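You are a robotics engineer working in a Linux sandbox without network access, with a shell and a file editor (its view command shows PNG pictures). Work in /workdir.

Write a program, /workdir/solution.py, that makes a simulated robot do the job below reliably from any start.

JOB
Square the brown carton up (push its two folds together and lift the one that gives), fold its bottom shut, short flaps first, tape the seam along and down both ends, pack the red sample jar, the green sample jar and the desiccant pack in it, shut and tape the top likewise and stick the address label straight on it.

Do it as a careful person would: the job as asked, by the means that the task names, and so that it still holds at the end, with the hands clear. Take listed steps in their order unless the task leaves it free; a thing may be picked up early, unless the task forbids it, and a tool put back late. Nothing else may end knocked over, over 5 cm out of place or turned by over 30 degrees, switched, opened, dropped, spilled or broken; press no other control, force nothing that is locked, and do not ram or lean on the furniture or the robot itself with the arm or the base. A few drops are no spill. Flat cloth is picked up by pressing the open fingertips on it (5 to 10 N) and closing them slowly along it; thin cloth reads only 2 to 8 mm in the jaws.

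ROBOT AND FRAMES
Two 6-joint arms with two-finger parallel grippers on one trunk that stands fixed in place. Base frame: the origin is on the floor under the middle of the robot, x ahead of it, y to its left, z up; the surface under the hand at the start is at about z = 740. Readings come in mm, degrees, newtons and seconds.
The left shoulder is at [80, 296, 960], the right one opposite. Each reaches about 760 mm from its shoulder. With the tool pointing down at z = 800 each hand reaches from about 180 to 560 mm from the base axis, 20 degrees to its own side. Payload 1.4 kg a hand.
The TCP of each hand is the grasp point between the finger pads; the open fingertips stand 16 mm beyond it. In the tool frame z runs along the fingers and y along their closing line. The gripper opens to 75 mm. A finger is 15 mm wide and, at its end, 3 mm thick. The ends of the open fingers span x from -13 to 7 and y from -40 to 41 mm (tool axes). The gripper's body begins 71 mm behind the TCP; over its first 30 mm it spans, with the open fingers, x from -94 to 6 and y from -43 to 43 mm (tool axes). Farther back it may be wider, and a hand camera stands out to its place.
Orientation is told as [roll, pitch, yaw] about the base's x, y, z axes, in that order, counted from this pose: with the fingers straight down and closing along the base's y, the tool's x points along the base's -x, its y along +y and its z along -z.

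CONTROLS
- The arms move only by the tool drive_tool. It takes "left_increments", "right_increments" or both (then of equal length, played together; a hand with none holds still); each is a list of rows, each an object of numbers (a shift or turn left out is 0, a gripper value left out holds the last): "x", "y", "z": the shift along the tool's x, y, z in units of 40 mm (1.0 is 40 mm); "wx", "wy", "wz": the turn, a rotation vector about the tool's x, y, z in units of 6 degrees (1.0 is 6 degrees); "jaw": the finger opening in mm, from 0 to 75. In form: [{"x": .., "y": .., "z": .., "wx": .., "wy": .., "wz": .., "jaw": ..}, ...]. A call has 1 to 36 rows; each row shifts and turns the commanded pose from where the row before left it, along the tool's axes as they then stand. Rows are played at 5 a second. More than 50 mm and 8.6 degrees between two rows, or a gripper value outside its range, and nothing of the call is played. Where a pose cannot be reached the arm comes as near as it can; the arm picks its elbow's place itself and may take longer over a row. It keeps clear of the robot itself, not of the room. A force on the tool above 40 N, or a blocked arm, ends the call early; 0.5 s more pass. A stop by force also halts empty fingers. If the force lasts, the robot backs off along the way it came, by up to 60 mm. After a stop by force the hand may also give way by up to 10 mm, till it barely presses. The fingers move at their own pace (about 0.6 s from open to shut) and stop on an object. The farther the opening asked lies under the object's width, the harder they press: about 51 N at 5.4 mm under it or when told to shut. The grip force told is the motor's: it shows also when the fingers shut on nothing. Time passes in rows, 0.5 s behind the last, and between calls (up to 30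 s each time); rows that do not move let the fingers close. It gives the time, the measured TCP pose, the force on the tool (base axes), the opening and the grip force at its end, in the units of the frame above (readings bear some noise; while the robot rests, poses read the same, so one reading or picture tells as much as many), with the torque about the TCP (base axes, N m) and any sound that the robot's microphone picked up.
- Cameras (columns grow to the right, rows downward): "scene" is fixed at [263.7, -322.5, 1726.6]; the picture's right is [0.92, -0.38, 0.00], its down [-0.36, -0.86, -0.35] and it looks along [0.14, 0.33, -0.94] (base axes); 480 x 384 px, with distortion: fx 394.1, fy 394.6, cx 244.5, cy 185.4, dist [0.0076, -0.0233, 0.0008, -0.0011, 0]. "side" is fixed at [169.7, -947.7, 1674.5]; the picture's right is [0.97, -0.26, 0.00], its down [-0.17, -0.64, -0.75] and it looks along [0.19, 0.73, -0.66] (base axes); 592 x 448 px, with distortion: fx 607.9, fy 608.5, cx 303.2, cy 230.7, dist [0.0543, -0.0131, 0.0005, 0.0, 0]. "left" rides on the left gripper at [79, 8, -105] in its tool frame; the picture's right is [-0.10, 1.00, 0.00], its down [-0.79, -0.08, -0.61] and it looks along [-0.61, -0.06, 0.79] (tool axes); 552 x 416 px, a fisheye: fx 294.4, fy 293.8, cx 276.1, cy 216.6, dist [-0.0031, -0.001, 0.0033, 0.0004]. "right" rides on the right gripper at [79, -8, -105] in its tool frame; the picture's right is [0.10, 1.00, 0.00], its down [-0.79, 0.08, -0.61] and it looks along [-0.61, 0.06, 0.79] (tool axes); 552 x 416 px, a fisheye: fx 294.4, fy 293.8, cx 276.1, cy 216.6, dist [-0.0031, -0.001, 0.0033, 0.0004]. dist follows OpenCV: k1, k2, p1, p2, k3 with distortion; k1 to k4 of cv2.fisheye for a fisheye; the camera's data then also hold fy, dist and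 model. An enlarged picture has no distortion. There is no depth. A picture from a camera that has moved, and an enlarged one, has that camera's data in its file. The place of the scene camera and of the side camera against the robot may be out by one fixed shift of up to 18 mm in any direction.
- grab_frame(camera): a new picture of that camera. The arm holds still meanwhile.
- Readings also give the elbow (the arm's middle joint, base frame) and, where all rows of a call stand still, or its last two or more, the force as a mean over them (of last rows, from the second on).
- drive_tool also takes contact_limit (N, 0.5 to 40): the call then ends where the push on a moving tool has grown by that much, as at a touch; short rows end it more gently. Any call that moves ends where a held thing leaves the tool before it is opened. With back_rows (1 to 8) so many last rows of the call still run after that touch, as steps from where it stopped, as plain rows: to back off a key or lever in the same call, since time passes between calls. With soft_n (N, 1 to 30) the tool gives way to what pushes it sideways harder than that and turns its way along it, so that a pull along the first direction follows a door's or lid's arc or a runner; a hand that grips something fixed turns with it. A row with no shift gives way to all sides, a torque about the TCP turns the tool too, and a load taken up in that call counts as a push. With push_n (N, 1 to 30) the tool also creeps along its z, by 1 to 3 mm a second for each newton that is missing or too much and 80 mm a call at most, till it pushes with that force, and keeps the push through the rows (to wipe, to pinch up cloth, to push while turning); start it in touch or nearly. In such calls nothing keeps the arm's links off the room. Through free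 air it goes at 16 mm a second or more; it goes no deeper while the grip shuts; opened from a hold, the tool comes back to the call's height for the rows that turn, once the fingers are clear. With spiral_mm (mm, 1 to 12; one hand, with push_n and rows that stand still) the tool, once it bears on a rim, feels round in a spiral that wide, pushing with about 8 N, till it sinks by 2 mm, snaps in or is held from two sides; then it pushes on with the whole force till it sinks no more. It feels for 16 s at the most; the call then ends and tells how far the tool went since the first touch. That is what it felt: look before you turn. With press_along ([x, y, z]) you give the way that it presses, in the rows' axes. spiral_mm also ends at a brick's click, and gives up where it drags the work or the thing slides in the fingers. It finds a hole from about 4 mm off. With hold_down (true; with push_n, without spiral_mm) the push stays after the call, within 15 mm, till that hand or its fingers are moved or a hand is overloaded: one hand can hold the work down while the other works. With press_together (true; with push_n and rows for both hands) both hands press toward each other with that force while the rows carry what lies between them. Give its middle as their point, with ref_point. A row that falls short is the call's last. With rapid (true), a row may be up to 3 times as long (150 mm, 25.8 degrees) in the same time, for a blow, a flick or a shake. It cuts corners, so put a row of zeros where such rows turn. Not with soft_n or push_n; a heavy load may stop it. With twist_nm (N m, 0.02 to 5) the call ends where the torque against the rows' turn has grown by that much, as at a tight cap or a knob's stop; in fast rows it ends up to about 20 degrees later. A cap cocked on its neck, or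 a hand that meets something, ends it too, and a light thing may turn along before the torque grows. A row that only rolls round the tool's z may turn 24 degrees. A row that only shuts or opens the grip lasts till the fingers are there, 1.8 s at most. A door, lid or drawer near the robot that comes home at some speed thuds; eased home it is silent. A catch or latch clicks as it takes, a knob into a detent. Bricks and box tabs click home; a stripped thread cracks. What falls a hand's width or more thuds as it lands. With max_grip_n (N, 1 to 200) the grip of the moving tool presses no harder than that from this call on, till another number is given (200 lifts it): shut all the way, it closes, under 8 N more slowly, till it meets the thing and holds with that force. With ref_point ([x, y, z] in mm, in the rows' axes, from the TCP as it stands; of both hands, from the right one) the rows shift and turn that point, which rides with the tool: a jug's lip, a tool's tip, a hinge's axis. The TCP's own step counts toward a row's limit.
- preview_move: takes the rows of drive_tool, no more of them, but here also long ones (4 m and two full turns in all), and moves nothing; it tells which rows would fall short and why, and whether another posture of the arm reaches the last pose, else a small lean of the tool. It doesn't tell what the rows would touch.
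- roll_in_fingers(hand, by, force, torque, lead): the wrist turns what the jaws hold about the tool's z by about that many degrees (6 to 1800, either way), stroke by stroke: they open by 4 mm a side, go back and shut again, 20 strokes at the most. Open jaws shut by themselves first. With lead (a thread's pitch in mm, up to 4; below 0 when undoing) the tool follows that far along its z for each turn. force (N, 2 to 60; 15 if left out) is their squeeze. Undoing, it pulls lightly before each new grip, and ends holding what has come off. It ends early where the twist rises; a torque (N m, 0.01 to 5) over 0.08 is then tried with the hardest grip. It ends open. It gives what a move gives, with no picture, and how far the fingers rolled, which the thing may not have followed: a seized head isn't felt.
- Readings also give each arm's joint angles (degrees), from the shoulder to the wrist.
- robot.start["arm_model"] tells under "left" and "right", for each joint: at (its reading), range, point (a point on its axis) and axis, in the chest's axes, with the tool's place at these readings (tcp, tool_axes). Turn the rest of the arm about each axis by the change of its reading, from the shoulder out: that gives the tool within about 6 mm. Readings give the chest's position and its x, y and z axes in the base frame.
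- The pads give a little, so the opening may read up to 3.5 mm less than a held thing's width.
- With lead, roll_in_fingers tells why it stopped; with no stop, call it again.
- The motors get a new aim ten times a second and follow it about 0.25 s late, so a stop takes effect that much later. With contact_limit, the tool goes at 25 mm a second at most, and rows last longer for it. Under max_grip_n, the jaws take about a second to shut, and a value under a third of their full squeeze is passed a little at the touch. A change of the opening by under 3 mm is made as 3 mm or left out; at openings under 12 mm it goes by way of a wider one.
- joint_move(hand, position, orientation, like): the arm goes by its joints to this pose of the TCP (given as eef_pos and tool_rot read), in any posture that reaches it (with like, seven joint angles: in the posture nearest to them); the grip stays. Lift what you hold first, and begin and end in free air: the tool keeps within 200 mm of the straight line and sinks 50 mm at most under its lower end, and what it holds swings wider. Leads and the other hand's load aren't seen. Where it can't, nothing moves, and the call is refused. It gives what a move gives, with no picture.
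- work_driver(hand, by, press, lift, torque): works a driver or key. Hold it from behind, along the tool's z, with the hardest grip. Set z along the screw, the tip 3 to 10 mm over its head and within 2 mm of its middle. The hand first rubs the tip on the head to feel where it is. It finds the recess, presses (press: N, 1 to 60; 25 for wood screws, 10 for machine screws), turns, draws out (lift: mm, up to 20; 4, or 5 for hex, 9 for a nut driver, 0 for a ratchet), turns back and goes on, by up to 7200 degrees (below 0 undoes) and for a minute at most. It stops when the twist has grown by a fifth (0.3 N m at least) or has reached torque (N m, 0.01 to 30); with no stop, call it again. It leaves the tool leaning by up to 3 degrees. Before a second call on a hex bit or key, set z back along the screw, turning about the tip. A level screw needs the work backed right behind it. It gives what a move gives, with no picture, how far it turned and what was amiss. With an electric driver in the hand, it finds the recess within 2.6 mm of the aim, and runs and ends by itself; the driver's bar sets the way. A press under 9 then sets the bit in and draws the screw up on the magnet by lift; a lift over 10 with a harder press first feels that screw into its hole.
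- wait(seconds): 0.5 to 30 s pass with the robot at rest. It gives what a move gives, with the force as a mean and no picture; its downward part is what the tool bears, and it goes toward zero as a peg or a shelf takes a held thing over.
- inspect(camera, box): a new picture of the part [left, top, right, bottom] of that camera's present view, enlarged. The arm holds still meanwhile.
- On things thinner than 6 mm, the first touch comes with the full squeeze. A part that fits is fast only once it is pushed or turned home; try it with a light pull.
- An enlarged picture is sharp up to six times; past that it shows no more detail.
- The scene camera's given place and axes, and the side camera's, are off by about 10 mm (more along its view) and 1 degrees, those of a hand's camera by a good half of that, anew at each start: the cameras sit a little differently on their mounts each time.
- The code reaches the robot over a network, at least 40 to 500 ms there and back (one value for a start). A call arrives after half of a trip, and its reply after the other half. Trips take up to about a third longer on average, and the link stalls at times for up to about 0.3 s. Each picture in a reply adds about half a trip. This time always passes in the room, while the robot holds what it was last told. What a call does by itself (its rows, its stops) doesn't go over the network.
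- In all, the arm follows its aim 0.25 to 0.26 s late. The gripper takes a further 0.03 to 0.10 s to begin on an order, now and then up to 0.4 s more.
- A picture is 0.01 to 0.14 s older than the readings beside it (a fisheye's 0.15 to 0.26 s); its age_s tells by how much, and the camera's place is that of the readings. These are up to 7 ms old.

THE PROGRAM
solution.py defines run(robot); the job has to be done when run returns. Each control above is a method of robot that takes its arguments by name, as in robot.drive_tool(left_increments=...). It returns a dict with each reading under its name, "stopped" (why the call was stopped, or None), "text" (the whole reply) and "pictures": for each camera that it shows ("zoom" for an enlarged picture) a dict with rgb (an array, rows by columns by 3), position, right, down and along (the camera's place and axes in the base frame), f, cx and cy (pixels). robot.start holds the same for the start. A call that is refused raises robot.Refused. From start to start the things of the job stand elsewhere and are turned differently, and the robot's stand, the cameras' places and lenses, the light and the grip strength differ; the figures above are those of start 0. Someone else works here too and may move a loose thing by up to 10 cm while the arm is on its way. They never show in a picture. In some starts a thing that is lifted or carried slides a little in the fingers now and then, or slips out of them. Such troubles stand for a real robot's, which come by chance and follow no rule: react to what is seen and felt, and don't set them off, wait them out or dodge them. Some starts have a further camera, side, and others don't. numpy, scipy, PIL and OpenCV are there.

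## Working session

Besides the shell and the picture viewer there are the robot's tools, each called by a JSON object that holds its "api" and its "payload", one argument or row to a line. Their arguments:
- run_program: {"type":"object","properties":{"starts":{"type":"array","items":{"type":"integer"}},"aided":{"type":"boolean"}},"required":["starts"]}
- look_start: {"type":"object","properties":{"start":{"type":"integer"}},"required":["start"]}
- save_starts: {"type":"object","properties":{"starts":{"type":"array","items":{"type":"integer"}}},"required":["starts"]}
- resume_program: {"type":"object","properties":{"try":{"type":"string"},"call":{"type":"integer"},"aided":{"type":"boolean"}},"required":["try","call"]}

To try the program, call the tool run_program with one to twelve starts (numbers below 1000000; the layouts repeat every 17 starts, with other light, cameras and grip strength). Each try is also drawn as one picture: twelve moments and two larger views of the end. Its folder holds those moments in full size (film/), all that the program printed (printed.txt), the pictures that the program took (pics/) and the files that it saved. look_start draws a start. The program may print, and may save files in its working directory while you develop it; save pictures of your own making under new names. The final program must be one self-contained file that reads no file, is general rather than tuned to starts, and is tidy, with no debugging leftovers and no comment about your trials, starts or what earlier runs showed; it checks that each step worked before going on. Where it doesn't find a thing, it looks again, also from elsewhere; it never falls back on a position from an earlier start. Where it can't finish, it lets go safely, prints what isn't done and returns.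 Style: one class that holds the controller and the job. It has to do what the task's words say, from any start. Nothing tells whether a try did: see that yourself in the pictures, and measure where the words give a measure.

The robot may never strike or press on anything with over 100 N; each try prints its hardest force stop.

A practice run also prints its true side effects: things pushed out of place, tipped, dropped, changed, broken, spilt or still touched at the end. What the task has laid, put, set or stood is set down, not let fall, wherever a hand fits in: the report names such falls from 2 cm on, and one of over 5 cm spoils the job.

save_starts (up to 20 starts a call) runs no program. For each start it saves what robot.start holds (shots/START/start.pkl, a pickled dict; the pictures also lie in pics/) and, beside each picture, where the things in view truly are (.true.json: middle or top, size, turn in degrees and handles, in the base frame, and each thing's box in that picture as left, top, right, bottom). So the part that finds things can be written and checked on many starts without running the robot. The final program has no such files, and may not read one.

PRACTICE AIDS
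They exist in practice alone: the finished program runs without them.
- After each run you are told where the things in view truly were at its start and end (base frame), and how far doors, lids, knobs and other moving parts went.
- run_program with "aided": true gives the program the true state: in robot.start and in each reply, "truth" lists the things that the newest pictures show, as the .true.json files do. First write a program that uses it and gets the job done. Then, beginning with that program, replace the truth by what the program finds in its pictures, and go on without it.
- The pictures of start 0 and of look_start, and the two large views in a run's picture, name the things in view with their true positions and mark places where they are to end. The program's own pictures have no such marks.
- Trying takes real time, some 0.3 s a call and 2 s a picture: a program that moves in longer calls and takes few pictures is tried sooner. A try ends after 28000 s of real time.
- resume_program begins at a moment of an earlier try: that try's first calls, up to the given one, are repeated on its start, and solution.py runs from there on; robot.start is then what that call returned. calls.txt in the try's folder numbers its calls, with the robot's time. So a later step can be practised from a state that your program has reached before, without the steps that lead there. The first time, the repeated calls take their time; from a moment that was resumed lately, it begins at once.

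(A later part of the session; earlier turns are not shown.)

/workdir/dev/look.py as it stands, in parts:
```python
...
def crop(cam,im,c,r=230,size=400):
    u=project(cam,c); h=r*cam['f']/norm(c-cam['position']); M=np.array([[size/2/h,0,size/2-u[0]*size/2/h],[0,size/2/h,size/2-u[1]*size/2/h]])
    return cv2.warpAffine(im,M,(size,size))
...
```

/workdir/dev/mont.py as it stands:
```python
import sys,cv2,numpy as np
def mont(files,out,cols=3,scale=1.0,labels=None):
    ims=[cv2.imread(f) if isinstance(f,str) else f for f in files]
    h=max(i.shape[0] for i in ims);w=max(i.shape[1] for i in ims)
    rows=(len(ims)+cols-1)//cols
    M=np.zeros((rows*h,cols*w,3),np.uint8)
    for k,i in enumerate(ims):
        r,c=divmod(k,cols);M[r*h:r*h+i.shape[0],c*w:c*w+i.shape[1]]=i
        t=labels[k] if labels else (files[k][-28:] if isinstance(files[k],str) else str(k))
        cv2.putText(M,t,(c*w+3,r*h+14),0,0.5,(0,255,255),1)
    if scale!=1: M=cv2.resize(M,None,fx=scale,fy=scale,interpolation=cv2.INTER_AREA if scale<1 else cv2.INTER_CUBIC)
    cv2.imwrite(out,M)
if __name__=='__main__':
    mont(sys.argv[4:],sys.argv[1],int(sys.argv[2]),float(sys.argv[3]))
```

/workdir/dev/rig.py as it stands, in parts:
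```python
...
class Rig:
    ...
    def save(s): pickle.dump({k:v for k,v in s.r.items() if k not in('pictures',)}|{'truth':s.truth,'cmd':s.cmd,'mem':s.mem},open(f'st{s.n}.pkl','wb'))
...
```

{"api": "run_program", "payload": {
  "starts": [105,80,83,75,113,114],
  "aided": true
}}

```text
start 105: the program ran to its end; ended at 394 s after 188 calls; force stops 0; side effects: none; picture: runs/109_start105/film.png
truly, at the start (base frame, mm): red sample jar middle [260.0, 90.0, 760.0], turned 144.0 degrees; brown carton inside top [435.0, -118.0, 823.0], turned -131.0 degrees; green sample jar middle [371.0, 293.0, 760.0], turned -78.0 degrees; desiccant pack middle [374.0, 79.0, 752.0], turned 29.0 degrees; address label middle [514.0, 126.0, 815.0], turned -112.0 degrees; brown carton back bottom flap middle [295.0, -209.0, 751.0], turned to 0.0 degrees (shut 90.0, open 0.0); brown carton front bottom flap middle [399.0, -88.0, 742.0], turned to 0.0 degrees (shut 90.0, open 0.0); brown carton left bottom flap middle [425.0, -63.0, 748.0], turned to 0.0 degrees (shut 90.0, open 0.0); label feeder middle [538.0, 116.0, 777.0], turned -112.0 degrees; brown carton right bottom flap middle [275.0, -238.0, 745.0], turned to -0.0 degrees (shut 90.0, open 0.0); brown carton back wall middle [364.0, -268.0, 751.0], turned to 178.0 degrees (shut 90.0, open 0.0); brown carton left wall middle [491.0, -120.0, 748.0], turned to 2.0 degrees (shut 90.0, open 0.0); brown carton right wall middle [341.0, -295.0, 745.0], turned to 2.0 degrees (shut 90.0, open 0.0); brown carton back top flap middle [434.0, -328.0, 751.0], turned to 0.0 degrees (shut 90.0, open 0.0); brown carton front top flap middle [538.0, -206.0, 742.0], turned to 0.0 degrees (shut 90.0, open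 0.0); brown carton left top flap middle [558.0, -177.0, 748.0], turned to 0.0 degrees (shut 90.0, open 0.0)
truly, at the end (base frame, mm): brown carton middle [359.0, -225.0, 871.0], turned -87.0 degrees; red sample jar middle [260.0, 90.0, 760.0], turned 144.0 degrees; brown carton inside top [441.0, -222.0, 916.0], turned -87.0 degrees; green sample jar middle [371.0, 293.0, 760.0], turned -78.0 degrees; desiccant pack middle [358.0, 161.0, 752.0], turned 60.0 degrees; address label middle [514.0, 126.0, 815.0], turned -112.0 degrees; brown carton front bottom flap middle [358.0, -225.0, 963.0], turned to -1.4 degrees (shut 90.0, open 0.0); brown carton right bottom flap middle [446.0, -301.0, 914.0], turned to 95.6 degrees (shut 90.0, open 0.0); brown carton left bottom flap middle [436.0, -149.0, 915.0], turned to 94.1 degrees (shut 90.0, open 0.0); brown carton back bottom flap middle [524.0, -225.0, 963.0], turned to -1.4 degrees (shut 90.0, open 0.0); label feeder middle [538.0, 116.0, 777.0], turned -112.0 degrees; brown carton right wall middle [447.0, -342.0, 871.0], turned to 87.6 degrees (shut 90.0, open 0.0); brown carton left wall middle [436.0, -108.0, 871.0], turned to 87.6 degrees (shut 90.0, open 0.0); brown carton back wall middle [523.0, -225.0, 871.0], turned to 92.4 degrees (shut 90.0, open 0.0); brown carton front top flap middle [360.0, -225.0, 780.0], turned to 0.3 degrees (shut 90.0, open 0.0)
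truly, parts that move: brown carton back bottom flap turns from 90 (shut) to 0 (open) degrees: 0 at the start, -8.2 to 0.1 on the way, -1.4 at the end; brown carton front bottom flap turns from 90 (shut) to 0 (open) degrees: 0 at the start, -3.3 to 0.2 on the way, -1.4 at the end; brown carton left bottom flap turns from 90 (shut) to 0 (open) degrees: 0 at the start, 0 to 139.1 on the way, 94.1 at the end; brown carton right bottom flap turns from 90 (shut) to 0 (open) degrees: -0 at the start, -0 to 138 on the way, 95.6 at the end; brown carton back wall turns from 90 (shut) to 0 (open) degrees: 178 at the start, 82.1 to 178 on the way, 92.4 at the end; brown carton left wall turns from 90 (shut) to 0 (open) degrees: 2 at the start, 2 to 97.9 on the way, 87.6 at the end; brown carton right wall turns from 90 (shut) to 0 (open) degrees: 2 at the start, 2 to 97.9 on the way, 87.6 at the end; brown carton back top flap turns from 90 (shut) to 0 (open) degrees: 0 at the start, 0 to 1 on the way, 1 at the end

start 80: the program ran to its end; ended at 392 s after 195 calls; force stops 0; side effects: none; picture: runs/109_start80/film.png
truly, at the start (base frame, mm): brown carton middle [463.0, -155.0, 742.0], turned -7.0 degrees; red sample jar middle [401.0, 271.0, 760.0], turned -14.0 degrees; brown carton inside top [458.0, -200.0, 823.0], turned -7.0 degrees; green sample jar middle [405.0, 54.0, 760.0], turned 136.0 degrees; desiccant pack middle [381.0, 156.0, 752.0], turned -98.0 degrees; address label middle [569.0, 68.0, 815.0], turned -109.0 degrees; brown carton left wall middle [428.0, -151.0, 748.0], turned to 2.0 degrees (shut 90.0, open 0.0); brown carton left bottom flap middle [418.0, -238.0, 748.0], turned to 0.0 degrees (shut 90.0, open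 0.0); brown carton left top flap middle [439.0, -64.0, 748.0], turned to 0.0 degrees (shut 90.0, open 0.0); label feeder middle [593.0, 59.0, 777.0], turned -109.0 degrees; brown carton front bottom flap middle [453.0, -246.0, 742.0], turned to 0.0 degrees (shut 90.0, open 0.0); brown carton front top flap middle [474.0, -65.0, 742.0], turned to 0.0 degrees (shut 90.0, open 0.0); brown carton back wall middle [622.0, -174.0, 751.0], turned to 178.0 degrees (shut 90.0, open 0.0); brown carton back top flap middle [633.0, -83.0, 751.0], turned to 0.0 degrees (shut 90.0, open 0.0); brown carton back bottom flap middle [611.0, -265.0, 751.0], turned to 0.0 degrees (shut 90.0, open 0.0)
truly, at the end (base frame, mm): brown carton middle [361.0, -232.0, 871.0], turned -88.0 degrees; red sample jar middle [401.0, 271.0, 760.0], turned -14.0 degrees; brown carton inside top [443.0, -229.0, 916.0], turned -88.0 degrees; green sample jar middle [455.0, 99.0, 760.0], turned 151.0 degrees; desiccant pack middle [381.0, 156.0, 752.0], turned -98.0 degrees; address label middle [569.0, 68.0, 815.0], turned -109.0 degrees; brown carton front bottom flap middle [360.0, -232.0, 963.0], turned to -1.4 degrees (shut 90.0, open 0.0); brown carton left bottom flap middle [439.0, -156.0, 915.0], turned to 94.2 degrees (shut 90.0, open 0.0); brown carton right bottom flap middle [448.0, -309.0, 914.0], turned to 96.0 degrees (shut 90.0, open 0.0); brown carton back bottom flap middle [526.0, -233.0, 963.0], turned to -1.4 degrees (shut 90.0, open 0.0); brown carton right wall middle [448.0, -349.0, 871.0], turned to 87.6 degrees (shut 90.0, open 0.0); brown carton left wall middle [439.0, -116.0, 871.0], turned to 87.6 degrees (shut 90.0, open 0.0); label feeder middle [593.0, 59.0, 777.0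], turned -109.0 degrees; brown carton back wall middle [525.0, -233.0, 871.0], turned to 92.4 degrees (shut 90.0, open 0.0); brown carton front top flap middle [362.0, -232.0, 780.0], turned to 0.4 degrees (shut 90.0, open 0.0)
truly, parts that move: brown carton left wall turns from 90 (shut) to 0 (open) degrees: 2 at the start, 2 to 96.1 on the way, 87.6 at the end; brown carton left bottom flap turns from 90 (shut) to 0 (open) degrees: 0 at the start, 0 to 139.5 on the way, 94.2 at the end; brown carton left top flap turns from 90 (shut) to 0 (open) degrees: 0 at the start, 0 to 0.4 on the way, 0.2 at the end; brown carton front bottom flap turns from 90 (shut) to 0 (open) degrees: 0 at the start, -3.2 to 0.2 on the way, -1.4 at the end; brown carton front top flap turns from 90 (shut) to 0 (open) degrees: 0 at the start, 0 to 1.4 on the way, 0.4 at the end; brown carton back wall turns from 90 (shut) to 0 (open) degrees: 178 at the start, 83.9 to 178 on the way, 92.4 at the end; brown carton back top flap turns from 90 (shut) to 0 (open) degrees: 0 at the start, 0 to 1 on the way, 1 at the end; brown carton back bottom flap turns from 90 (shut) to 0 (open) degrees: 0 at the start, -6.8 to 0.5 on the way, -1.4 at the end

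start 83: the program ran to its end; ended at 420 s after 202 calls; force stops 1, the hardest at 40 N; side effects: none; picture: runs/109_start83/film.png
truly, at the start (base frame, mm): brown carton middle [415.0, -103.0, 742.0], turned -56.0 degrees; red sample jar middle [335.0, 162.0, 760.0], turned -137.0 degrees; brown carton inside top [378.0, -128.0, 823.0], turned -56.0 degrees; green sample jar middle [440.0, 202.0, 760.0], turned -28.0 degrees; desiccant pack middle [476.0, 100.0, 752.0], turned 27.0 degrees; address label middle [538.0, 218.0, 815.0], turned -91.0 degrees; brown carton left bottom flap middle [323.0, -122.0, 748.0], turned to 0.0 degrees (shut 90.0, open 0.0); brown carton left wall middle [395.0, -74.0, 748.0], turned to 2.0 degrees (shut 90.0, open 0.0); brown carton front bottom flap middle [339.0, -154.0, 742.0], turned to 0.0 degrees (shut 90.0, open 0.0); brown carton left top flap middle [468.0, -25.0, 748.0], turned to 0.0 degrees (shut 90.0, open 0.0); brown carton front top flap middle [491.0, -53.0, 742.0], turned to 0.0 degrees (shut 90.0, open 0.0); label feeder middle [564.0, 218.0, 777.0], turned -91.0 degrees; brown carton back bottom flap middle [427.0, -287.0, 751.0], turned to 0.0 degrees (shut 90.0, open 0.0); brown carton back wall middle [503.0, -236.0, 751.0], turned to 178.0 degrees (shut 90.0, open 0.0); brown carton back top flap middle [579.0, -186.0, 751.0], turned to 0.0 degrees (shut 90.0, open 0.0)
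truly, at the end (base frame, mm): brown carton middle [357.0, -168.0, 871.0], turned -85.0 degrees; red sample jar middle [324.0, 157.0, 760.0], turned -136.0 degrees; brown carton inside top [439.0, -162.0, 916.0], turned -85.0 degrees; green sample jar middle [440.0, 202.0, 760.0], turned -28.0 degrees; desiccant pack middle [578.0, 74.0, 752.0], turned 60.0 degrees; address label middle [538.0, 218.0, 815.0], turned -91.0 degrees; brown carton front bottom flap middle [356.0, -169.0, 963.0], turned to -1.4 degrees (shut 90.0, open 0.0); label feeder middle [564.0, 218.0, 777.0], turned -91.0 degrees; brown carton right bottom flap middle [447.0, -241.0, 915.0], turned to 95.2 degrees (shut 90.0, open 0.0); brown carton back bottom flap middle [522.0, -162.0, 963.0], turned to -1.4 degrees (shut 90.0, open 0.0); brown carton left bottom flap middle [431.0, -89.0, 916.0], turned to 92.5 degrees (shut 90.0, open 0.0); brown carton right wall middle [449.0, -282.0, 871.0], turned to 87.6 degrees (shut 90.0, open 0.0); brown carton left wall middle [430.0, -49.0, 871.0], turned to 87.6 degrees (shut 90.0, open 0.0); brown carton back wall middle [521.0, -162.0, 871.0], turned to 92.4 degrees (shut 90.0, open 0.0); brown carton left top flap middle [430.0, -49.0, 784.0], turned to 0.0 degrees (shut 90.0, open 0.0); brown carton front top flap middle [358.0, -168.0, 780.0], turned to 0.4 degrees (shut 90.0, open 0.0)
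truly, parts that move: brown carton left bottom flap turns from 90 (shut) to 0 (open) degrees: 0 at the start, 0 to 139.2 on the way, 92.5 at the end; brown carton left wall turns from 90 (shut) to 0 (open) degrees: 2 at the start, 2 to 95.6 on the way, 87.6 at the end; brown carton front bottom flap turns from 90 (shut) to 0 (open) degrees: 0 at the start, -3.9 to 0.1 on the way, -1.4 at the end; brown carton left top flap turns from 90 (shut) to 0 (open) degrees: 0 at the start, 0 to 0 on the way, 0 at the end; brown carton front top flap turns from 90 (shut) to 0 (open) degrees: 0 at the start, 0 to 1.4 on the way, 0.4 at the end; brown carton back bottom flap turns from 90 (shut) to 0 (open) degrees: 0 at the start, -6.3 to 0 on the way, -1.4 at the end; brown carton back wall turns from 90 (shut) to 0 (open) degrees: 178 at the start, 84.4 to 178 on the way, 92.4 at the end; brown carton back top flap turns from 90 (shut) to 0 (open) degrees: 0 at the start, 0 to 1.1 on the way, 1.1 at the end

start 75: the program ran to its end; ended at 462 s after 187 calls; force stops 0; side effects: none; picture: runs/109_start75/film.png
truly, at the start (base frame, mm): brown carton middle [423.0, -175.0, 742.0], turned -90.0 degrees; red sample jar middle [315.0, -5.0, 760.0], turned -73.0 degrees; brown carton inside top [378.0, -175.0, 823.0], turned -90.0 degrees; green sample jar middle [386.0, 106.0, 760.0], turned -114.0 degrees; desiccant pack middle [485.0, 42.0, 752.0], turned 97.0 degrees; address label middle [577.0, 40.0, 815.0], turned -90.0 degrees; brown carton front bottom flap middle [331.0, -175.0, 742.0], turned to 0.0 degrees (shut 90.0, open 0.0); brown carton left bottom flap middle [335.0, -140.0, 748.0], turned to 0.0 degrees (shut 90.0, open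 0.0); brown carton left wall middle [423.0, -140.0, 748.0], turned to 2.0 degrees (shut 90.0, open 0.0); brown carton back bottom flap middle [331.0, -335.0, 751.0], turned to 0.0 degrees (shut 90.0, open 0.0); brown carton back wall middle [422.0, -335.0, 751.0], turned to 178.0 degrees (shut 90.0, open 0.0); brown carton right bottom flap middle [335.0, -370.0, 745.0], turned to -0.0 degrees (shut 90.0, open 0.0); brown carton right wall middle [422.0, -370.0, 745.0], turned to 2.0 degrees (shut 90.0, open 0.0); brown carton left top flap middle [510.0, -140.0, 748.0], turned to 0.0 degrees (shut 90.0, open 0.0); brown carton front top flap middle [514.0, -175.0, 742.0], turned to 0.0 degrees (shut 90.0, open 0.0); brown carton back top flap middle [514.0, -335.0, 751.0], turned to 0.0 degrees (shut 90.0, open 0.0)
truly, at the end (base frame, mm): brown carton middle [355.0, -232.0, 871.0], turned -89.0 degrees; red sample jar middle [318.0, 176.0, 760.0], turned -73.0 degrees; brown carton inside top [437.0, -231.0, 916.0], turned -89.0 degrees; green sample jar middle [419.0, 136.0, 760.0], turned -114.0 degrees; desiccant pack middle [492.0, 88.0, 752.0], turned 89.0 degrees; address label middle [577.0, 40.0, 815.0], turned -90.0 degrees; brown carton front bottom flap middle [354.0, -232.0, 963.0], turned to -1.4 degrees (shut 90.0, open 0.0); brown carton right bottom flap middle [440.0, -310.0, 913.0], turned to 97.1 degrees (shut 90.0, open 0.0); brown carton left bottom flap middle [434.0, -158.0, 914.0], turned to 95.7 degrees (shut 90.0, open 0.0); brown carton back bottom flap middle [520.0, -236.0, 963.0], turned to -1.4 degrees (shut 90.0, open 0.0); brown carton right wall middle [439.0, -351.0, 871.0], turned to 87.6 degrees (shut 90.0, open 0.0); brown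 carton left wall middle [435.0, -117.0, 871.0], turned to 87.6 degrees (shut 90.0, open 0.0); brown carton back wall middle [519.0, -236.0, 871.0], turned to 92.4 degrees (shut 90.0, open 0.0); label feeder middle [603.0, 40.0, 777.0], turned -90.0 degrees; brown carton front top flap middle [356.0, -232.0, 780.0], turned to 0.6 degrees (shut 90.0, open 0.0)
truly, parts that move: brown carton front bottom flap turns from 90 (shut) to 0 (open) degrees: 0 at the start, -3.7 to 0.1 on the way, -1.4 at the end; brown carton left bottom flap turns from 90 (shut) to 0 (open) degrees: 0 at the start, 0 to 139 on the way, 95.7 at the end; brown carton left wall turns from 90 (shut) to 0 (open) degrees: 2 at the start, 2 to 96.7 on the way, 87.6 at the end; brown carton back bottom flap turns from 90 (shut) to 0 (open) degrees: 0 at the start, -8.2 to 0 on the way, -1.4 at the end; brown carton back wall turns from 90 (shut) to 0 (open) degrees: 178 at the start, 83.3 to 178 on the way, 92.4 at the end; brown carton right bottom flap turns from 90 (shut) to 0 (open) degrees: -0 at the start, -0 to 137.7 on the way, 97.1 at the end; brown carton right wall turns from 90 (shut) to 0 (open) degrees: 2 at the start, 2 to 96.7 on the way, 87.6 at the end; brown carton left top flap turns from 90 (shut) to 0 (open) degrees: 0 at the start, 0 to 0 on the way, 0 at the end

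start 113: the program ran to its end; ended at 366 s after 181 calls; force stops 0; side effects: none; picture: runs/109_start113/film.png
truly, at the start (base frame, mm): brown carton middle [512.0, -120.0, 742.0], turned -90.0 degrees; red sample jar middle [366.0, 53.0, 760.0], turned -166.0 degrees; brown carton inside top [467.0, -120.0, 823.0], turned -90.0 degrees; green sample jar middle [372.0, 137.0, 760.0], turned -15.0 degrees; desiccant pack middle [530.0, 259.0, 752.0], turned 138.0 degrees; address label middle [627.0, 140.0, 815.0], turned -90.0 degrees; brown carton left bottom flap middle [425.0, -85.0, 748.0], turned to 0.0 degrees (shut 90.0, open 0.0); brown carton front bottom flap middle [421.0, -120.0, 742.0], turned to 0.0 degrees (shut 90.0, open 0.0); brown carton back bottom flap middle [421.0, -280.0, 751.0], turned to 0.0 degrees (shut 90.0, open 0.0); brown carton left wall middle [512.0, -85.0, 748.0], turned to 2.0 degrees (shut 90.0, open 0.0); brown carton right bottom flap middle [424.0, -315.0, 745.0], turned to -0.0 degrees (shut 90.0, open 0.0); brown carton back wall middle [512.0, -280.0, 751.0], turned to 178.0 degrees (shut 90.0, open 0.0); brown carton right wall middle [512.0, -315.0, 745.0], turned to 2.0 degrees (shut 90.0, open 0.0); brown carton left top flap middle [599.0, -85.0, 748.0], turned to 0.0 degrees (shut 90.0, open 0.0); brown carton front top flap middle [603.0, -120.0, 742.0], turned to 0.0 degrees (shut 90.0, open 0.0); brown carton back top flap middle [603.0, -280.0, 751.0], turned to 0.0 degrees (shut 90.0, open 0.0)
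truly, at the end (base frame, mm): brown carton middle [372.0, -171.0, 871.0], turned -90.0 degrees; red sample jar middle [483.0, 133.0, 760.0], turned -107.0 degrees; brown carton inside top [454.0, -170.0, 916.0], turned -90.0 degrees; green sample jar middle [362.0, -444.0, 760.0], turned -15.0 degrees; desiccant pack middle [530.0, 259.0, 752.0], turned 138.0 degrees; address label middle [627.0, 140.0, 815.0], turned -90.0 degrees; brown carton front bottom flap middle [371.0, -171.0, 963.0], turned to -1.4 degrees (shut 90.0, open 0.0); brown carton right bottom flap middle [456.0, -250.0, 913.0], turned to 96.7 degrees (shut 90.0, open 0.0); brown carton back bottom flap middle [537.0, -176.0, 963.0], turned to -1.4 degrees (shut 90.0, open 0.0); brown carton left bottom flap middle [452.0, -97.0, 915.0], turned to 94.8 degrees (shut 90.0, open 0.0); brown carton right wall middle [455.0, -290.0, 871.0], turned to 87.6 degrees (shut 90.0, open 0.0); brown carton left wall middle [454.0, -57.0, 871.0], turned to 87.6 degrees (shut 90.0, open 0.0); label feeder middle [653.0, 140.0, 777.0], turned -90.0 degrees; brown carton back wall middle [536.0, -176.0, 871.0], turned to 92.4 degrees (shut 90.0, open 0.0); brown carton front top flap middle [373.0, -171.0, 780.0], turned to 0.4 degrees (shut 90.0, open 0.0); brown carton left top flap middle [454.0, -57.0, 784.0], turned to 0.0 degrees (shut 90.0, open 0.0)
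truly, parts that move: brown carton left bottom flap turns from 90 (shut) to 0 (open) degrees: 0 at the start, 0 to 139.4 on the way, 94.8 at the end; brown carton front bottom flap turns from 90 (shut) to 0 (open) degrees: 0 at the start, -4.6 to 0.2 on the way, -1.4 at the end; brown carton back bottom flap turns from 90 (shut) to 0 (open) degrees: 0 at the start, -3.9 to 0.7 on the way, -1.4 at the end; brown carton left wall turns from 90 (shut) to 0 (open) degrees: 2 at the start, 2 to 99.9 on the way, 87.6 at the end; brown carton right bottom flap turns from 90 (shut) to 0 (open) degrees: -0 at the start, -0 to 136.8 on the way, 96.7 at the end; brown carton back wall turns from 90 (shut) to 0 (open) degrees: 178 at the start, 80.1 to 178 on the way, 92.4 at the end; brown carton right wall turns from 90 (shut) to 0 (open) degrees: 2 at the start, 2 to 99.9 on the way, 87.6 at the end; brown carton left top flap turns from 90 (shut) to 0 (open) degrees: 0 at the start, 0 to 0 on the way, 0 at the end

start 114: the program ran to its end; ended at 403 s after 197 calls; force stops 0; side effects: none; picture: runs/109_start114/film.png
truly, at the start (base frame, mm): brown carton middle [463.0, -155.0, 742.0], turned -7.0 degrees; red sample jar middle [401.0, 271.0, 760.0], turned -14.0 degrees; brown carton inside top [458.0, -200.0, 823.0], turned -7.0 degrees; green sample jar middle [405.0, 54.0, 760.0], turned 136.0 degrees; desiccant pack middle [381.0, 156.0, 752.0], turned -98.0 degrees; address label middle [569.0, 68.0, 815.0], turned -109.0 degrees; brown carton left wall middle [428.0, -151.0, 748.0], turned to 2.0 degrees (shut 90.0, open 0.0); brown carton left top flap middle [439.0, -64.0, 748.0], turned to 0.0 degrees (shut 90.0, open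 0.0); brown carton left bottom flap middle [418.0, -238.0, 748.0], turned to 0.0 degrees (shut 90.0, open 0.0); brown carton front top flap middle [474.0, -65.0, 742.0], turned to 0.0 degrees (shut 90.0, open 0.0); brown carton front bottom flap middle [453.0, -246.0, 742.0], turned to 0.0 degrees (shut 90.0, open 0.0); label feeder middle [593.0, 59.0, 777.0], turned -109.0 degrees; brown carton back wall middle [622.0, -174.0, 751.0], turned to 178.0 degrees (shut 90.0, open 0.0); brown carton back top flap middle [633.0, -83.0, 751.0], turned to 0.0 degrees (shut 90.0, open 0.0); brown carton back bottom flap middle [611.0, -265.0, 751.0], turned to 0.0 degrees (shut 90.0, open 0.0); brown carton right bottom flap middle [647.0, -265.0, 745.0], turned to -0.0 degrees (shut 90.0, open 0.0)
truly, at the end (base frame, mm): brown carton middle [361.0, -231.0, 871.0], turned -88.0 degrees; red sample jar middle [401.0, 271.0, 760.0], turned -14.0 degrees; brown carton inside top [443.0, -228.0, 916.0], turned -88.0 degrees; green sample jar middle [315.0, 81.0, 760.0], turned 167.0 degrees; desiccant pack middle [381.0, 156.0, 752.0], turned -98.0 degrees; address label middle [569.0, 68.0, 815.0], turned -109.0 degrees; brown carton front bottom flap middle [360.0, -231.0, 963.0], turned to -1.4 degrees (shut 90.0, open 0.0); brown carton left bottom flap middle [439.0, -155.0, 915.0], turned to 94.3 degrees (shut 90.0, open 0.0); brown carton right bottom flap middle [448.0, -307.0, 915.0], turned to 94.8 degrees (shut 90.0, open 0.0); brown carton back bottom flap middle [526.0, -231.0, 963.0], turned to -1.4 degrees (shut 90.0, open 0.0); brown carton right wall middle [448.0, -348.0, 871.0], turned to 87.6 degrees (shut 90.0, open 0.0); brown carton left wall middle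 [439.0, -114.0, 871.0], turned to 87.6 degrees (shut 90.0, open 0.0); label feeder middle [593.0, 59.0, 777.0], turned -109.0 degrees; brown carton back wall middle [525.0, -231.0, 871.0], turned to 92.4 degrees (shut 90.0, open 0.0); brown carton front top flap middle [362.0, -231.0, 780.0], turned to 0.6 degrees (shut 90.0, open 0.0)
truly, parts that move: brown carton left wall turns from 90 (shut) to 0 (open) degrees: 2 at the start, 2 to 97.7 on the way, 87.6 at the end; brown carton left top flap turns from 90 (shut) to 0 (open) degrees: 0 at the start, 0 to 0.4 on the way, 0.2 at the end; brown carton left bottom flap turns from 90 (shut) to 0 (open) degrees: 0 at the start, 0 to 139.2 on the way, 94.3 at the end; brown carton front top flap turns from 90 (shut) to 0 (open) degrees: 0 at the start, 0 to 1.5 on the way, 0.6 at the end; brown carton front bottom flap turns from 90 (shut) to 0 (open) degrees: 0 at the start, -3.3 to 0.2 on the way, -1.4 at the end; brown carton back wall turns from 90 (shut) to 0 (open) degrees: 178 at the start, 82.3 to 178 on the way, 92.4 at the end; brown carton back top flap turns from 90 (shut) to 0 (open) degrees: 0 at the start, 0 to 0.7 on the way, 0.7 at the end; brown carton back bottom flap turns from 90 (shut) to 0 (open) degrees: 0 at the start, -3.9 to 0.5 on the way, -1.4 at the end
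```

```bash
cd /workdir; for s in 105 80 83 75 113 114; do echo "-- $s"; sed -n '/-> lock_tube/,/-> fold_far/p' runs/109_start$s/log.txt | grep "seen\|TROUBLE\|STOP\|:1244 l \|:1244 [a-z]*=\|:1237 [a-z]*=" | sed 's/er=.*//' | cut -c1-130; done; grep -h "TROUBLE\|STOP" runs/109_*/log.txt | cut -c1-250
```

```text
-- 105
#118 lock_tube:1237 rw=97 [ 436.2 -177.4  -85.3] z=823 tilt=0
#123 lock_tube:1244 bbf=-8 lbf=59 rw=97 [ 462.7 -188.5  -96.3] z=823 tilt=0
#123 lock_tube:1244 l tip=[ 394.5 -110.4  767.8] e=[ -3.8  32.6 -13.4] 
#132 seen [ 456 -185   -9   81    1   31   -2    2] | lbf=31 rw=80 [ 457.2 -184.5  -99.3] z=824 tilt=1?
#150 lock_tube:1237 lbf=31 rw=92 [ 458.8 -165.5  -99.3] z=824 tilt=0
#155 lock_tube:1244 lbf=109 rw=92 [ 459.3 -165.5  -99.3] z=824 tilt=0
#155 lock_tube:1244 l tip=[ 439.5 -116.   792.6] e=[ 5.8  1.5 10.3] 
#164 seen [ 458 -168  -10   88    2   55   -1    1] | lbf=56 rw=87 [ 458.8 -167.   -99.3] z=824 tilt=0
#176 seen [ 438 -233   93   95    4   55   12    3] | lbf=56 rw=86 [ 439.5 -231.9  -87.3] z=871 tilt=90
#188 seen [ 439 -229   92   92    2   78    0  100] | lbf=94 rbf=96 rw=88 [ 441.5 -228.   -87.3] z=871 tilt=90
-- 80
#127 lock_tube:1237 rw=96 [ 466.  -185.3  -90.2] z=823 tilt=0
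#132 lock_tube:1244 bbf=-7 lbf=64 rw=95 [ 487.6 -195.5  -99.2] z=823 tilt=0
#132 lock_tube:1244 l tip=[ 425.2 -112.8  764. ] e=[ -4.3  32.9 -17.1] 
#141 seen [ 481 -189  -11   82   -1   30    2    2] | lbf=33 rw=81 [ 482.  -189.6 -101.2] z=824 tilt=1?
#157 lock_tube:1237 lbf=33 rw=89 [ 485.3 -172.5 -101.2] z=824 tilt=0
#162 lock_tube:1244 lbf=112 rw=89 [ 485.3 -172.5 -101.2] z=824 tilt=0
#162 lock_tube:1244 l tip=[ 468.4 -122.5  793.8] e=[ 7.9 -1.1 11.5] 
#171 seen [ 485 -172  -12   88   -1   55    2    1] | lbf=57 rw=87 [ 485.8 -172.  -101.2] z=824 tilt=0
#183 seen [ 439 -235   94   94   -1   58    2    2] | lbf=57 rw=86 [ 440.7 -233.7  -86.2] z=871 tilt=90
#195 seen [ 444 -233   93   92    0   77    1   85] | lbf=94 rbf=96 rw=88 [ 444.7 -232.6  -87.2] z=871 tilt=90
-- 83
#132 lock_tube:1237 rw=96 [ 468.8 -109.2  -97.3] z=823 tilt=0
#137 lock_tube:1244 bbf=-6 lbf=65 rw=95 [ 484.9 -117.  -104.3] z=823 tilt=0
#137 lock_tube:1244 l tip=[432.5 -30.3 768.9] e=[ -6.   34.4 -12.2] 
#146 seen [ 478 -113  -16   80    1   36    0    2] | lbf=34 rw=80 [ 480.3 -113.5 -106.3] z=824 tilt=2
#164 lock_tube:1237 lbf=34 rw=92 [ 484.1  -98.5 -105.3] z=824 tilt=0
#169 lock_tube:1244 lbf=108 rw=92 [ 484.1  -98.5 -105.3] z=824 tilt=0
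#169 lock_tube:1244 l tip=[470.7 -45.2 794.5] e=[ 7.8  2.  12. ] 
#178 seen [ 482 -105  -15   86    1   55   -1    2] | lbf=56 rw=87 [ 482.7 -104.5 -105.3] z=824 tilt=0
#190 seen [ 440 -162   96   96    3   56   -4    2] | lbf=56 rw=86 [ 438.4 -160.6  -84.3] z=871 tilt=90
#202 seen [ 443 -162   96   94    2   82   -3   85] | lbf=92 rbf=95 rw=88 [ 441.9 -160.5  -84.3] z=871 tilt=90
-- 75
#121 lock_tube:1237 rw=96 [ 449.6 -166.   -88.4] z=823 tilt=0
#126 lock_tube:1244 bbf=-8 lbf=64 rw=96 [ 469.2 -174.3  -96.4] z=823 tilt=0
#126 lock_tube:1244 l tip=[ 404.6 -100.6  768.9] e=[ -9.3  27.9 -12.2] 
#135 seen [ 466 -170   -8   81    0   30   -5    2] | lbf=34 rw=80 [ 466.6 -169.8  -99.4] z=825 tilt=1
#149 lock_tube:1237 lbf=34 rw=90 [ 468.  -157.8  -98.4] z=824 tilt=0
#154 lock_tube:1244 lbf=106 rw=90 [ 468.  -157.8  -98.4] z=824 tilt=0
#154 lock_tube:1244 l tip=[ 445.1 -104.7  792.7] e=[ 3.2  2.8 10.5] 
#163 seen [ 470 -157   -8   87    1   55   -3    1] | lbf=56 rw=86 [ 468.5 -157.3  -98.4] z=824 tilt=1
#175 seen [ 437 -231   92   95    1   58   -1    2] | lbf=56 rw=86 [ 434.3 -230.2  -88.4] z=871 tilt=90
#187 seen [ 440 -230   92   93   -1   88   -2   88] | lbf=96 rbf=97 rw=88 [ 436.8 -229.7  -88.4] z=871 tilt=90
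-- 113
#115 lock_tube:1237 rw=95 [ 452.  -103.   -89.5] z=823 tilt=0
#120 lock_tube:1244 bbf=-4 lbf=72 rw=93 [ 468.6 -108.4  -95.5] z=824 tilt=0
#120 lock_tube:1244 l tip=[409.8 -41.8 770. ] e=[ -8.5  23.3 -11.3] 
#129 seen [ 464 -107   -7   81    0   35   -6    2] | lbf=37 rw=80 [ 464.1 -106.9  -97.5] z=825 tilt=2
#143 lock_tube:1237 lbf=37 rw=91 [466.9 -91.9 -95.5] z=824 tilt=0
#148 lock_tube:1244 lbf=106 rw=91 [466.9 -91.9 -96.5] z=824 tilt=0
#148 lock_tube:1244 l tip=[442.8 -40.7 789.7] e=[5.1 4.9 7.3] 
#157 seen [467 -91  -6  87   0  55  -1   1] | lbf=54 rw=86 [466.9 -91.4 -96.5] z=824 tilt=1
#169 seen [ 441 -173   92   95    1   55   -3    1] | lbf=54 rw=86 [ 437.7 -172.2  -88.5] z=871 tilt=90
#181 seen [ 444 -170   91   93   -2   92   -2   98] | lbf=95 rbf=97 rw=88 [ 442.1 -170.6  -89.5] z=871 tilt=90
-- 114
#129 lock_tube:1237 rw=95 [ 458.8 -202.4  -89.6] z=823 tilt=0
#134 lock_tube:1244 bbf=-4 lbf=74 rw=93 [ 476.4 -212.3  -97.6] z=824 tilt=0
#134 lock_tube:1244 l tip=[ 415.1 -148.2  771. ] e=[ -8.3  14.6 -10.3] 
#143 seen [ 474 -209  -10   83   -1   30   -5    2] | lbf=38 rw=82 [ 473.9 -208.3  -99.6] z=824 tilt=1?
#159 lock_tube:1237 lbf=38 rw=90 [ 474.3 -197.8  -99.6] z=824 tilt=0
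#164 lock_tube:1244 lbf=114 rw=90 [ 474.3 -198.3  -99.6] z=824 tilt=0
#164 lock_tube:1244 l tip=[ 460.2 -149.9  794.4] e=[ 9.  -0.5 11.9] 
#173 seen [ 475 -200  -10   87    0   55   -2    2] | lbf=58 rw=86 [ 474.8 -199.8  -99.6] z=824 tilt=1?
#185 seen [ 439 -232   93   94    3   58   -1    3] | lbf=58 rw=86 [ 439.6 -230.6  -86.6] z=871 tilt=90
#197 seen [ 444 -233   93   93    0   78   -4   85] | lbf=94 rbf=95 rw=88 [ 442.1 -233.1  -87.6] z=871 tilt=90
#75 STOP stopped in row 12 (left hand): the force on the tool passed its limit at 40 N (the readings are from after the stop); the commanded pose is now the me
#75 TROUBLE stopped in row 12 (left hand): the force on the tool passed its limit at 40 N (the readings are from after the stop); the commanded pose is  open_flat:1259 open_tube:1204 move:397 play:369 drive:353
```

```bash
cd /workdir; sed -n 1204p dev/packer.py; sed -n '1,/-> lock_tube/p' runs/109_start83/log.txt | cut -c1-200; grep -h "STOP" runs/1*/log.txt runs/09[4-9]*/log.txt | cut -c1-90 | sed 's/^#[0-9]* //' | sed 's/row [0-9]*//' | sort | uniq -c;  grep -h "TROUBLE stopped" runs/1*/log.txt runs/09[7-9]*/log.txt | sed 's/.*(\(.*\) hand): \(.\{25\}\).* \([a-z_]*:[0-9]* [a-z_]*:[0-9]*\) \(move\|transit\).*/\1 \2 \3/' | sed 's/:[0-9]*//g' | sort | uniq -c
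```

```text
        self.move(both(push(0, 1, 4), push(0, 6, 5)), step=2.5)
#0 t=0 -> calibrate
gauge [2.5 5.2 0.7]
#38 t=71 -> survey
#45 seen [ 462 -164   35    1    0    1    0    1] | 
#45 t=84 -> open_flat
#69 seen [ 452 -206   -7    1    0    3   -1    1] | 
#69 t=149 -> open_flat
#75 STOP stopped in row 12 (left hand): the force on the tool passed its limit at 40 N (the readings are from after the stop); the commanded pose is now the me
#75 TROUBLE stopped in row 12 (left hand): the force on the tool passed its limit at 40 N (the readings are from after the stop); the commanded pose is  open_flat:1259 open_tube:1204 move:397 play:369
#76 snap [ 451.  -203.9  -97.3] z=746 tilt=0
#76  l tip=[454.6  -2.9 745.3] e=[0. 0. 0.] er=[0. 0. 0.] F=[ 1.5 -0.1  0.1] w=0.0
#76  r tip=[ 406.4 -398.3  739.7] e=[0. 0. 0.] er=[0. 0. 0.] F=[ 0.5 -0.5  1. ] w=0.0
#86 seen [ 451 -203   -8    1    0    3   -1    1] | [ 451.  -202.9  -98.3] z=746 tilt=0?
#86 t=185 -> open_flat
#114 seen [ 455 -185   -8   32    4    2    2    4] | [ 455.8 -185.8  -98.3] z=786 tilt=0?
#114 t=250 -> lock_tube
      2 STOP stopped in  (left hand): the arm was blocked (hand on something outside); t
      1 STOP stopped in  (left hand): the force on the tool passed its limit at 40 N (t
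      4 STOP stopped in  (left hand): the force on the tool passed its limit at 40 N (th
      6 STOP stopped in  (left hand): the held thing left the tool; the commanded pose i
      2 STOP stopped in  (right hand): the held thing left the tool; the commanded pose
      5 STOP stopped in  (right hand): the held thing left the tool; the commanded pose 
      1 #513 TROUBLE stopped in row 8 (right hand) the held thing left the tool; the commanded pose is now the measured one tape move play drive
      1 #529 TROUBLE stopped in row 2 (left hand) the force on the tool passed its limit at 40 N (the readings are from after the stop); the commanded pose is n stick_label take_label grip drive
      2 left the arm was blocked (hand open_flat drag
      4 left the force on the tool pas open_flat open_tube
      3 left the held thing left the t carry set_down
      2 left the held thing left the t put_aside carry
      2 right the held thing left the t carry set_down
      1 right the held thing left the t put_aside carry
      2 right the held thing left the t tape lay_gun
```

```bash
cd /workdir; f=$(grep -l "stick_label:[0-9]* take_label:[0-9]* grip" runs/*/log.txt); echo $f; for x in $f; do sed -n '/-> stick_label/,$p' $x | cut -c1-200; done
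```

```text
runs/101_start65/log.txt
#485 t=1163 -> stick_label
   label seen None
#495 TROUBLE the label is not in the fingers stick_label:1802 require:51
#496 snap bbf=90 btf=90 fbf=90 ftf=90 ltf=90 rbf=90 rtf=90 rw=90 [ 452.5 -137.3  146.5] z=792 tilt=90
#496  l tip=[ 427.4 -120.4  929.5] e=[ 2.8 -2.3  6.7] er=[-0.1 -0.2  0.1] F=[-0.2 -0.6  1.5] w=0.0
#496  r tip=[ 271.2 -242.9 1200.3] e=[ 2.8 -3.7 -0.8] er=[-0.2  0.   0. ] F=[0.2 0.7 0.7] w=61.9
#505 seen [ 454 -137  -34   91   90   90   90   90] | ftf=90 rtf=90 [ 452.5 -137.3  146.5] z=792 tilt=90?
#505 t=1208 -> stick_label
   label seen None
#515 TROUBLE the label is not in the fingers stick_label:1802 require:51
#516 snap bbf=90 btf=90 fbf=90 ftf=90 ltf=90 rbf=90 rtf=90 rw=90 [ 452.5 -137.3  146.5] z=792 tilt=90
#516  l tip=[ 423.9 -118.6  928. ] e=[-0.6 -0.8  5.2] er=[-0.  -0.2 -0.2] F=[-0.7 -0.1  1.6] w=0.0
#516  r tip=[ 268.7 -239.6 1201.4] e=[ 0.3 -0.5  0.2] er=[-0.  -0.1  0.2] F=[ 0.7 -1.4  0. ] w=61.9
#524 seen [ 454 -137  -34   91   90   90   90   90] | ftf=90 rtf=90 [ 452.5 -137.3  146.5] z=792 tilt=90?
#524 t=1252 -> stick_label
#529 STOP stopped in row 2 (left hand): the force on the tool passed its limit at 40 N (the readings are from after the stop); the commanded pose is now the mea
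#529 TROUBLE stopped in row 2 (left hand): the force on the tool passed its limit at 40 N (the readings are from after the stop); the commanded pose is n stick_label:1786 take_label:1772 grip:403 driv
#530 snap bbf=90 btf=90 ftf=90 ltf=90 rbf=90 rtf=90 rw=90 [ 452.5 -137.3  146.5] z=792 tilt=90?
#530  l tip=[626.3 249.  820.9] e=[0. 0. 0.] er=[0. 0. 0.] F=[ 0.2 -0.3  0.1] w=0.0
#530  r tip=[ 268.6 -239.2 1201.4] e=[0. 0. 0.] er=[0. 0. 0.] F=[-0.1 -0.1  0.2] w=61.9
#538 seen [ 454 -137  -34   91   90   90   90   90] | ftf=90 rtf=90 [ 452.5 -137.3  146.5] z=792 tilt=90?
#538 t=1280 -> stick_label
   label seen None
#548 TROUBLE the label is not in the fingers stick_label:1802 require:51
#549 snap bbf=90 btf=90 fbf=90 ftf=90 ltf=90 rbf=90 rtf=90 rw=90 [ 452.5 -137.3  146.5] z=792 tilt=90
#549  l tip=[ 424.6 -118.3  928.7] e=[ 0.1 -0.4  5.8] er=[-0.2 -0.   0.2] F=[ 0.7 -0.7  0.4] w=41.8
#549  r tip=[ 268.2 -239.  1201.7] e=[-0.4  0.2  0.2] er=[-0.1 -0.1 -0. ] F=[-0.9  0.8 -0.3] w=61.9
#558 seen [ 454 -137  -34   91   90   90   90   90] | ftf=90 rtf=90 [ 452.5 -137.3  146.5] z=792 tilt=90?
#558 t=1321 -> stick_label
#562 TROUBLE no posture fits stick_label:1786 take_label:1766 choose:545 require:51
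#563 snap btf=90 ftf=90 rtf=90 rw=90 [ 452.5 -137.3  146.5] z=792 tilt=90?
#563  l tip=[ 513.3  232.8 1037.7] e=[ 1.4 -0.6 -7.2] er=[-0.2  0.6 -0.1] F=[ 8.2 -1.2  3.7] w=74.5
#563  r tip=[ 268.3 -239.4 1201.6] e=[ 0.1 -0.4  0. ] er=[ 0.   0.  -0.1] F=[ 0.2  0.4 -0.2] w=61.9
#571 seen [ 454 -137  -34   91   90   90   90   90] | ftf=90 rtf=90 [ 452.5 -137.3  146.5] z=792 tilt=90?
#571 t=1340 -> stick_label
#573 TROUBLE no posture fits stick_label:1786 take_label:1766 choose:545 require:51
#574 snap bbf=90 btf=90 ftf=90 ltf=90 rbf=90 rtf=90 rw=90 [ 452.5 -137.3  146.5] z=792 tilt=90
#574  l tip=[594.7 136.4 969.7] e=[ 0.2 -1.4  3.4] er=[-0.6 -0.5 -0.4] F=[-6.3  1.6 -2.7] w=74.5
#574  r tip=[ 268.7 -239.6 1201.4] e=[ 0.4 -0.2 -0.2] er=[0.1 0.1 0. ] F=[ 0.3  0.5 -0.1] w=61.9
halted
== end call 574 t=1346.2
```

```bash
cd /workdir; ls runs/107_start101/film; python3 - <<'X'
from PIL import Image
ims=[Image.open(f'/workdir/runs/107_start{s}/film.png').crop((0,600,1280,1000)) for s in (101,102,103,104)]
W=Image.new('RGB',(1280,1600))
for i,m in enumerate(ims): W.paste(m,(0,400*i))
W.save('/tmp/m.png')
X
for s in 101 102 103 104 106 107 108 109 110 111 112; do ls runs/107_start$s/pics/*zoom.png | tail -1; done > /tmp/l; python3 dev/mont.py /tmp/m2.png 4 0.72 $(cat /tmp/l)
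```

```text
00_0s.png
01_33s.png
02_81s.png
03_125s.png
04_184s.png
05_265s.png
06_415s.png
07_573s.png
08_751s.png
09_884s.png
10_1039s.png
11_1185s.png
```

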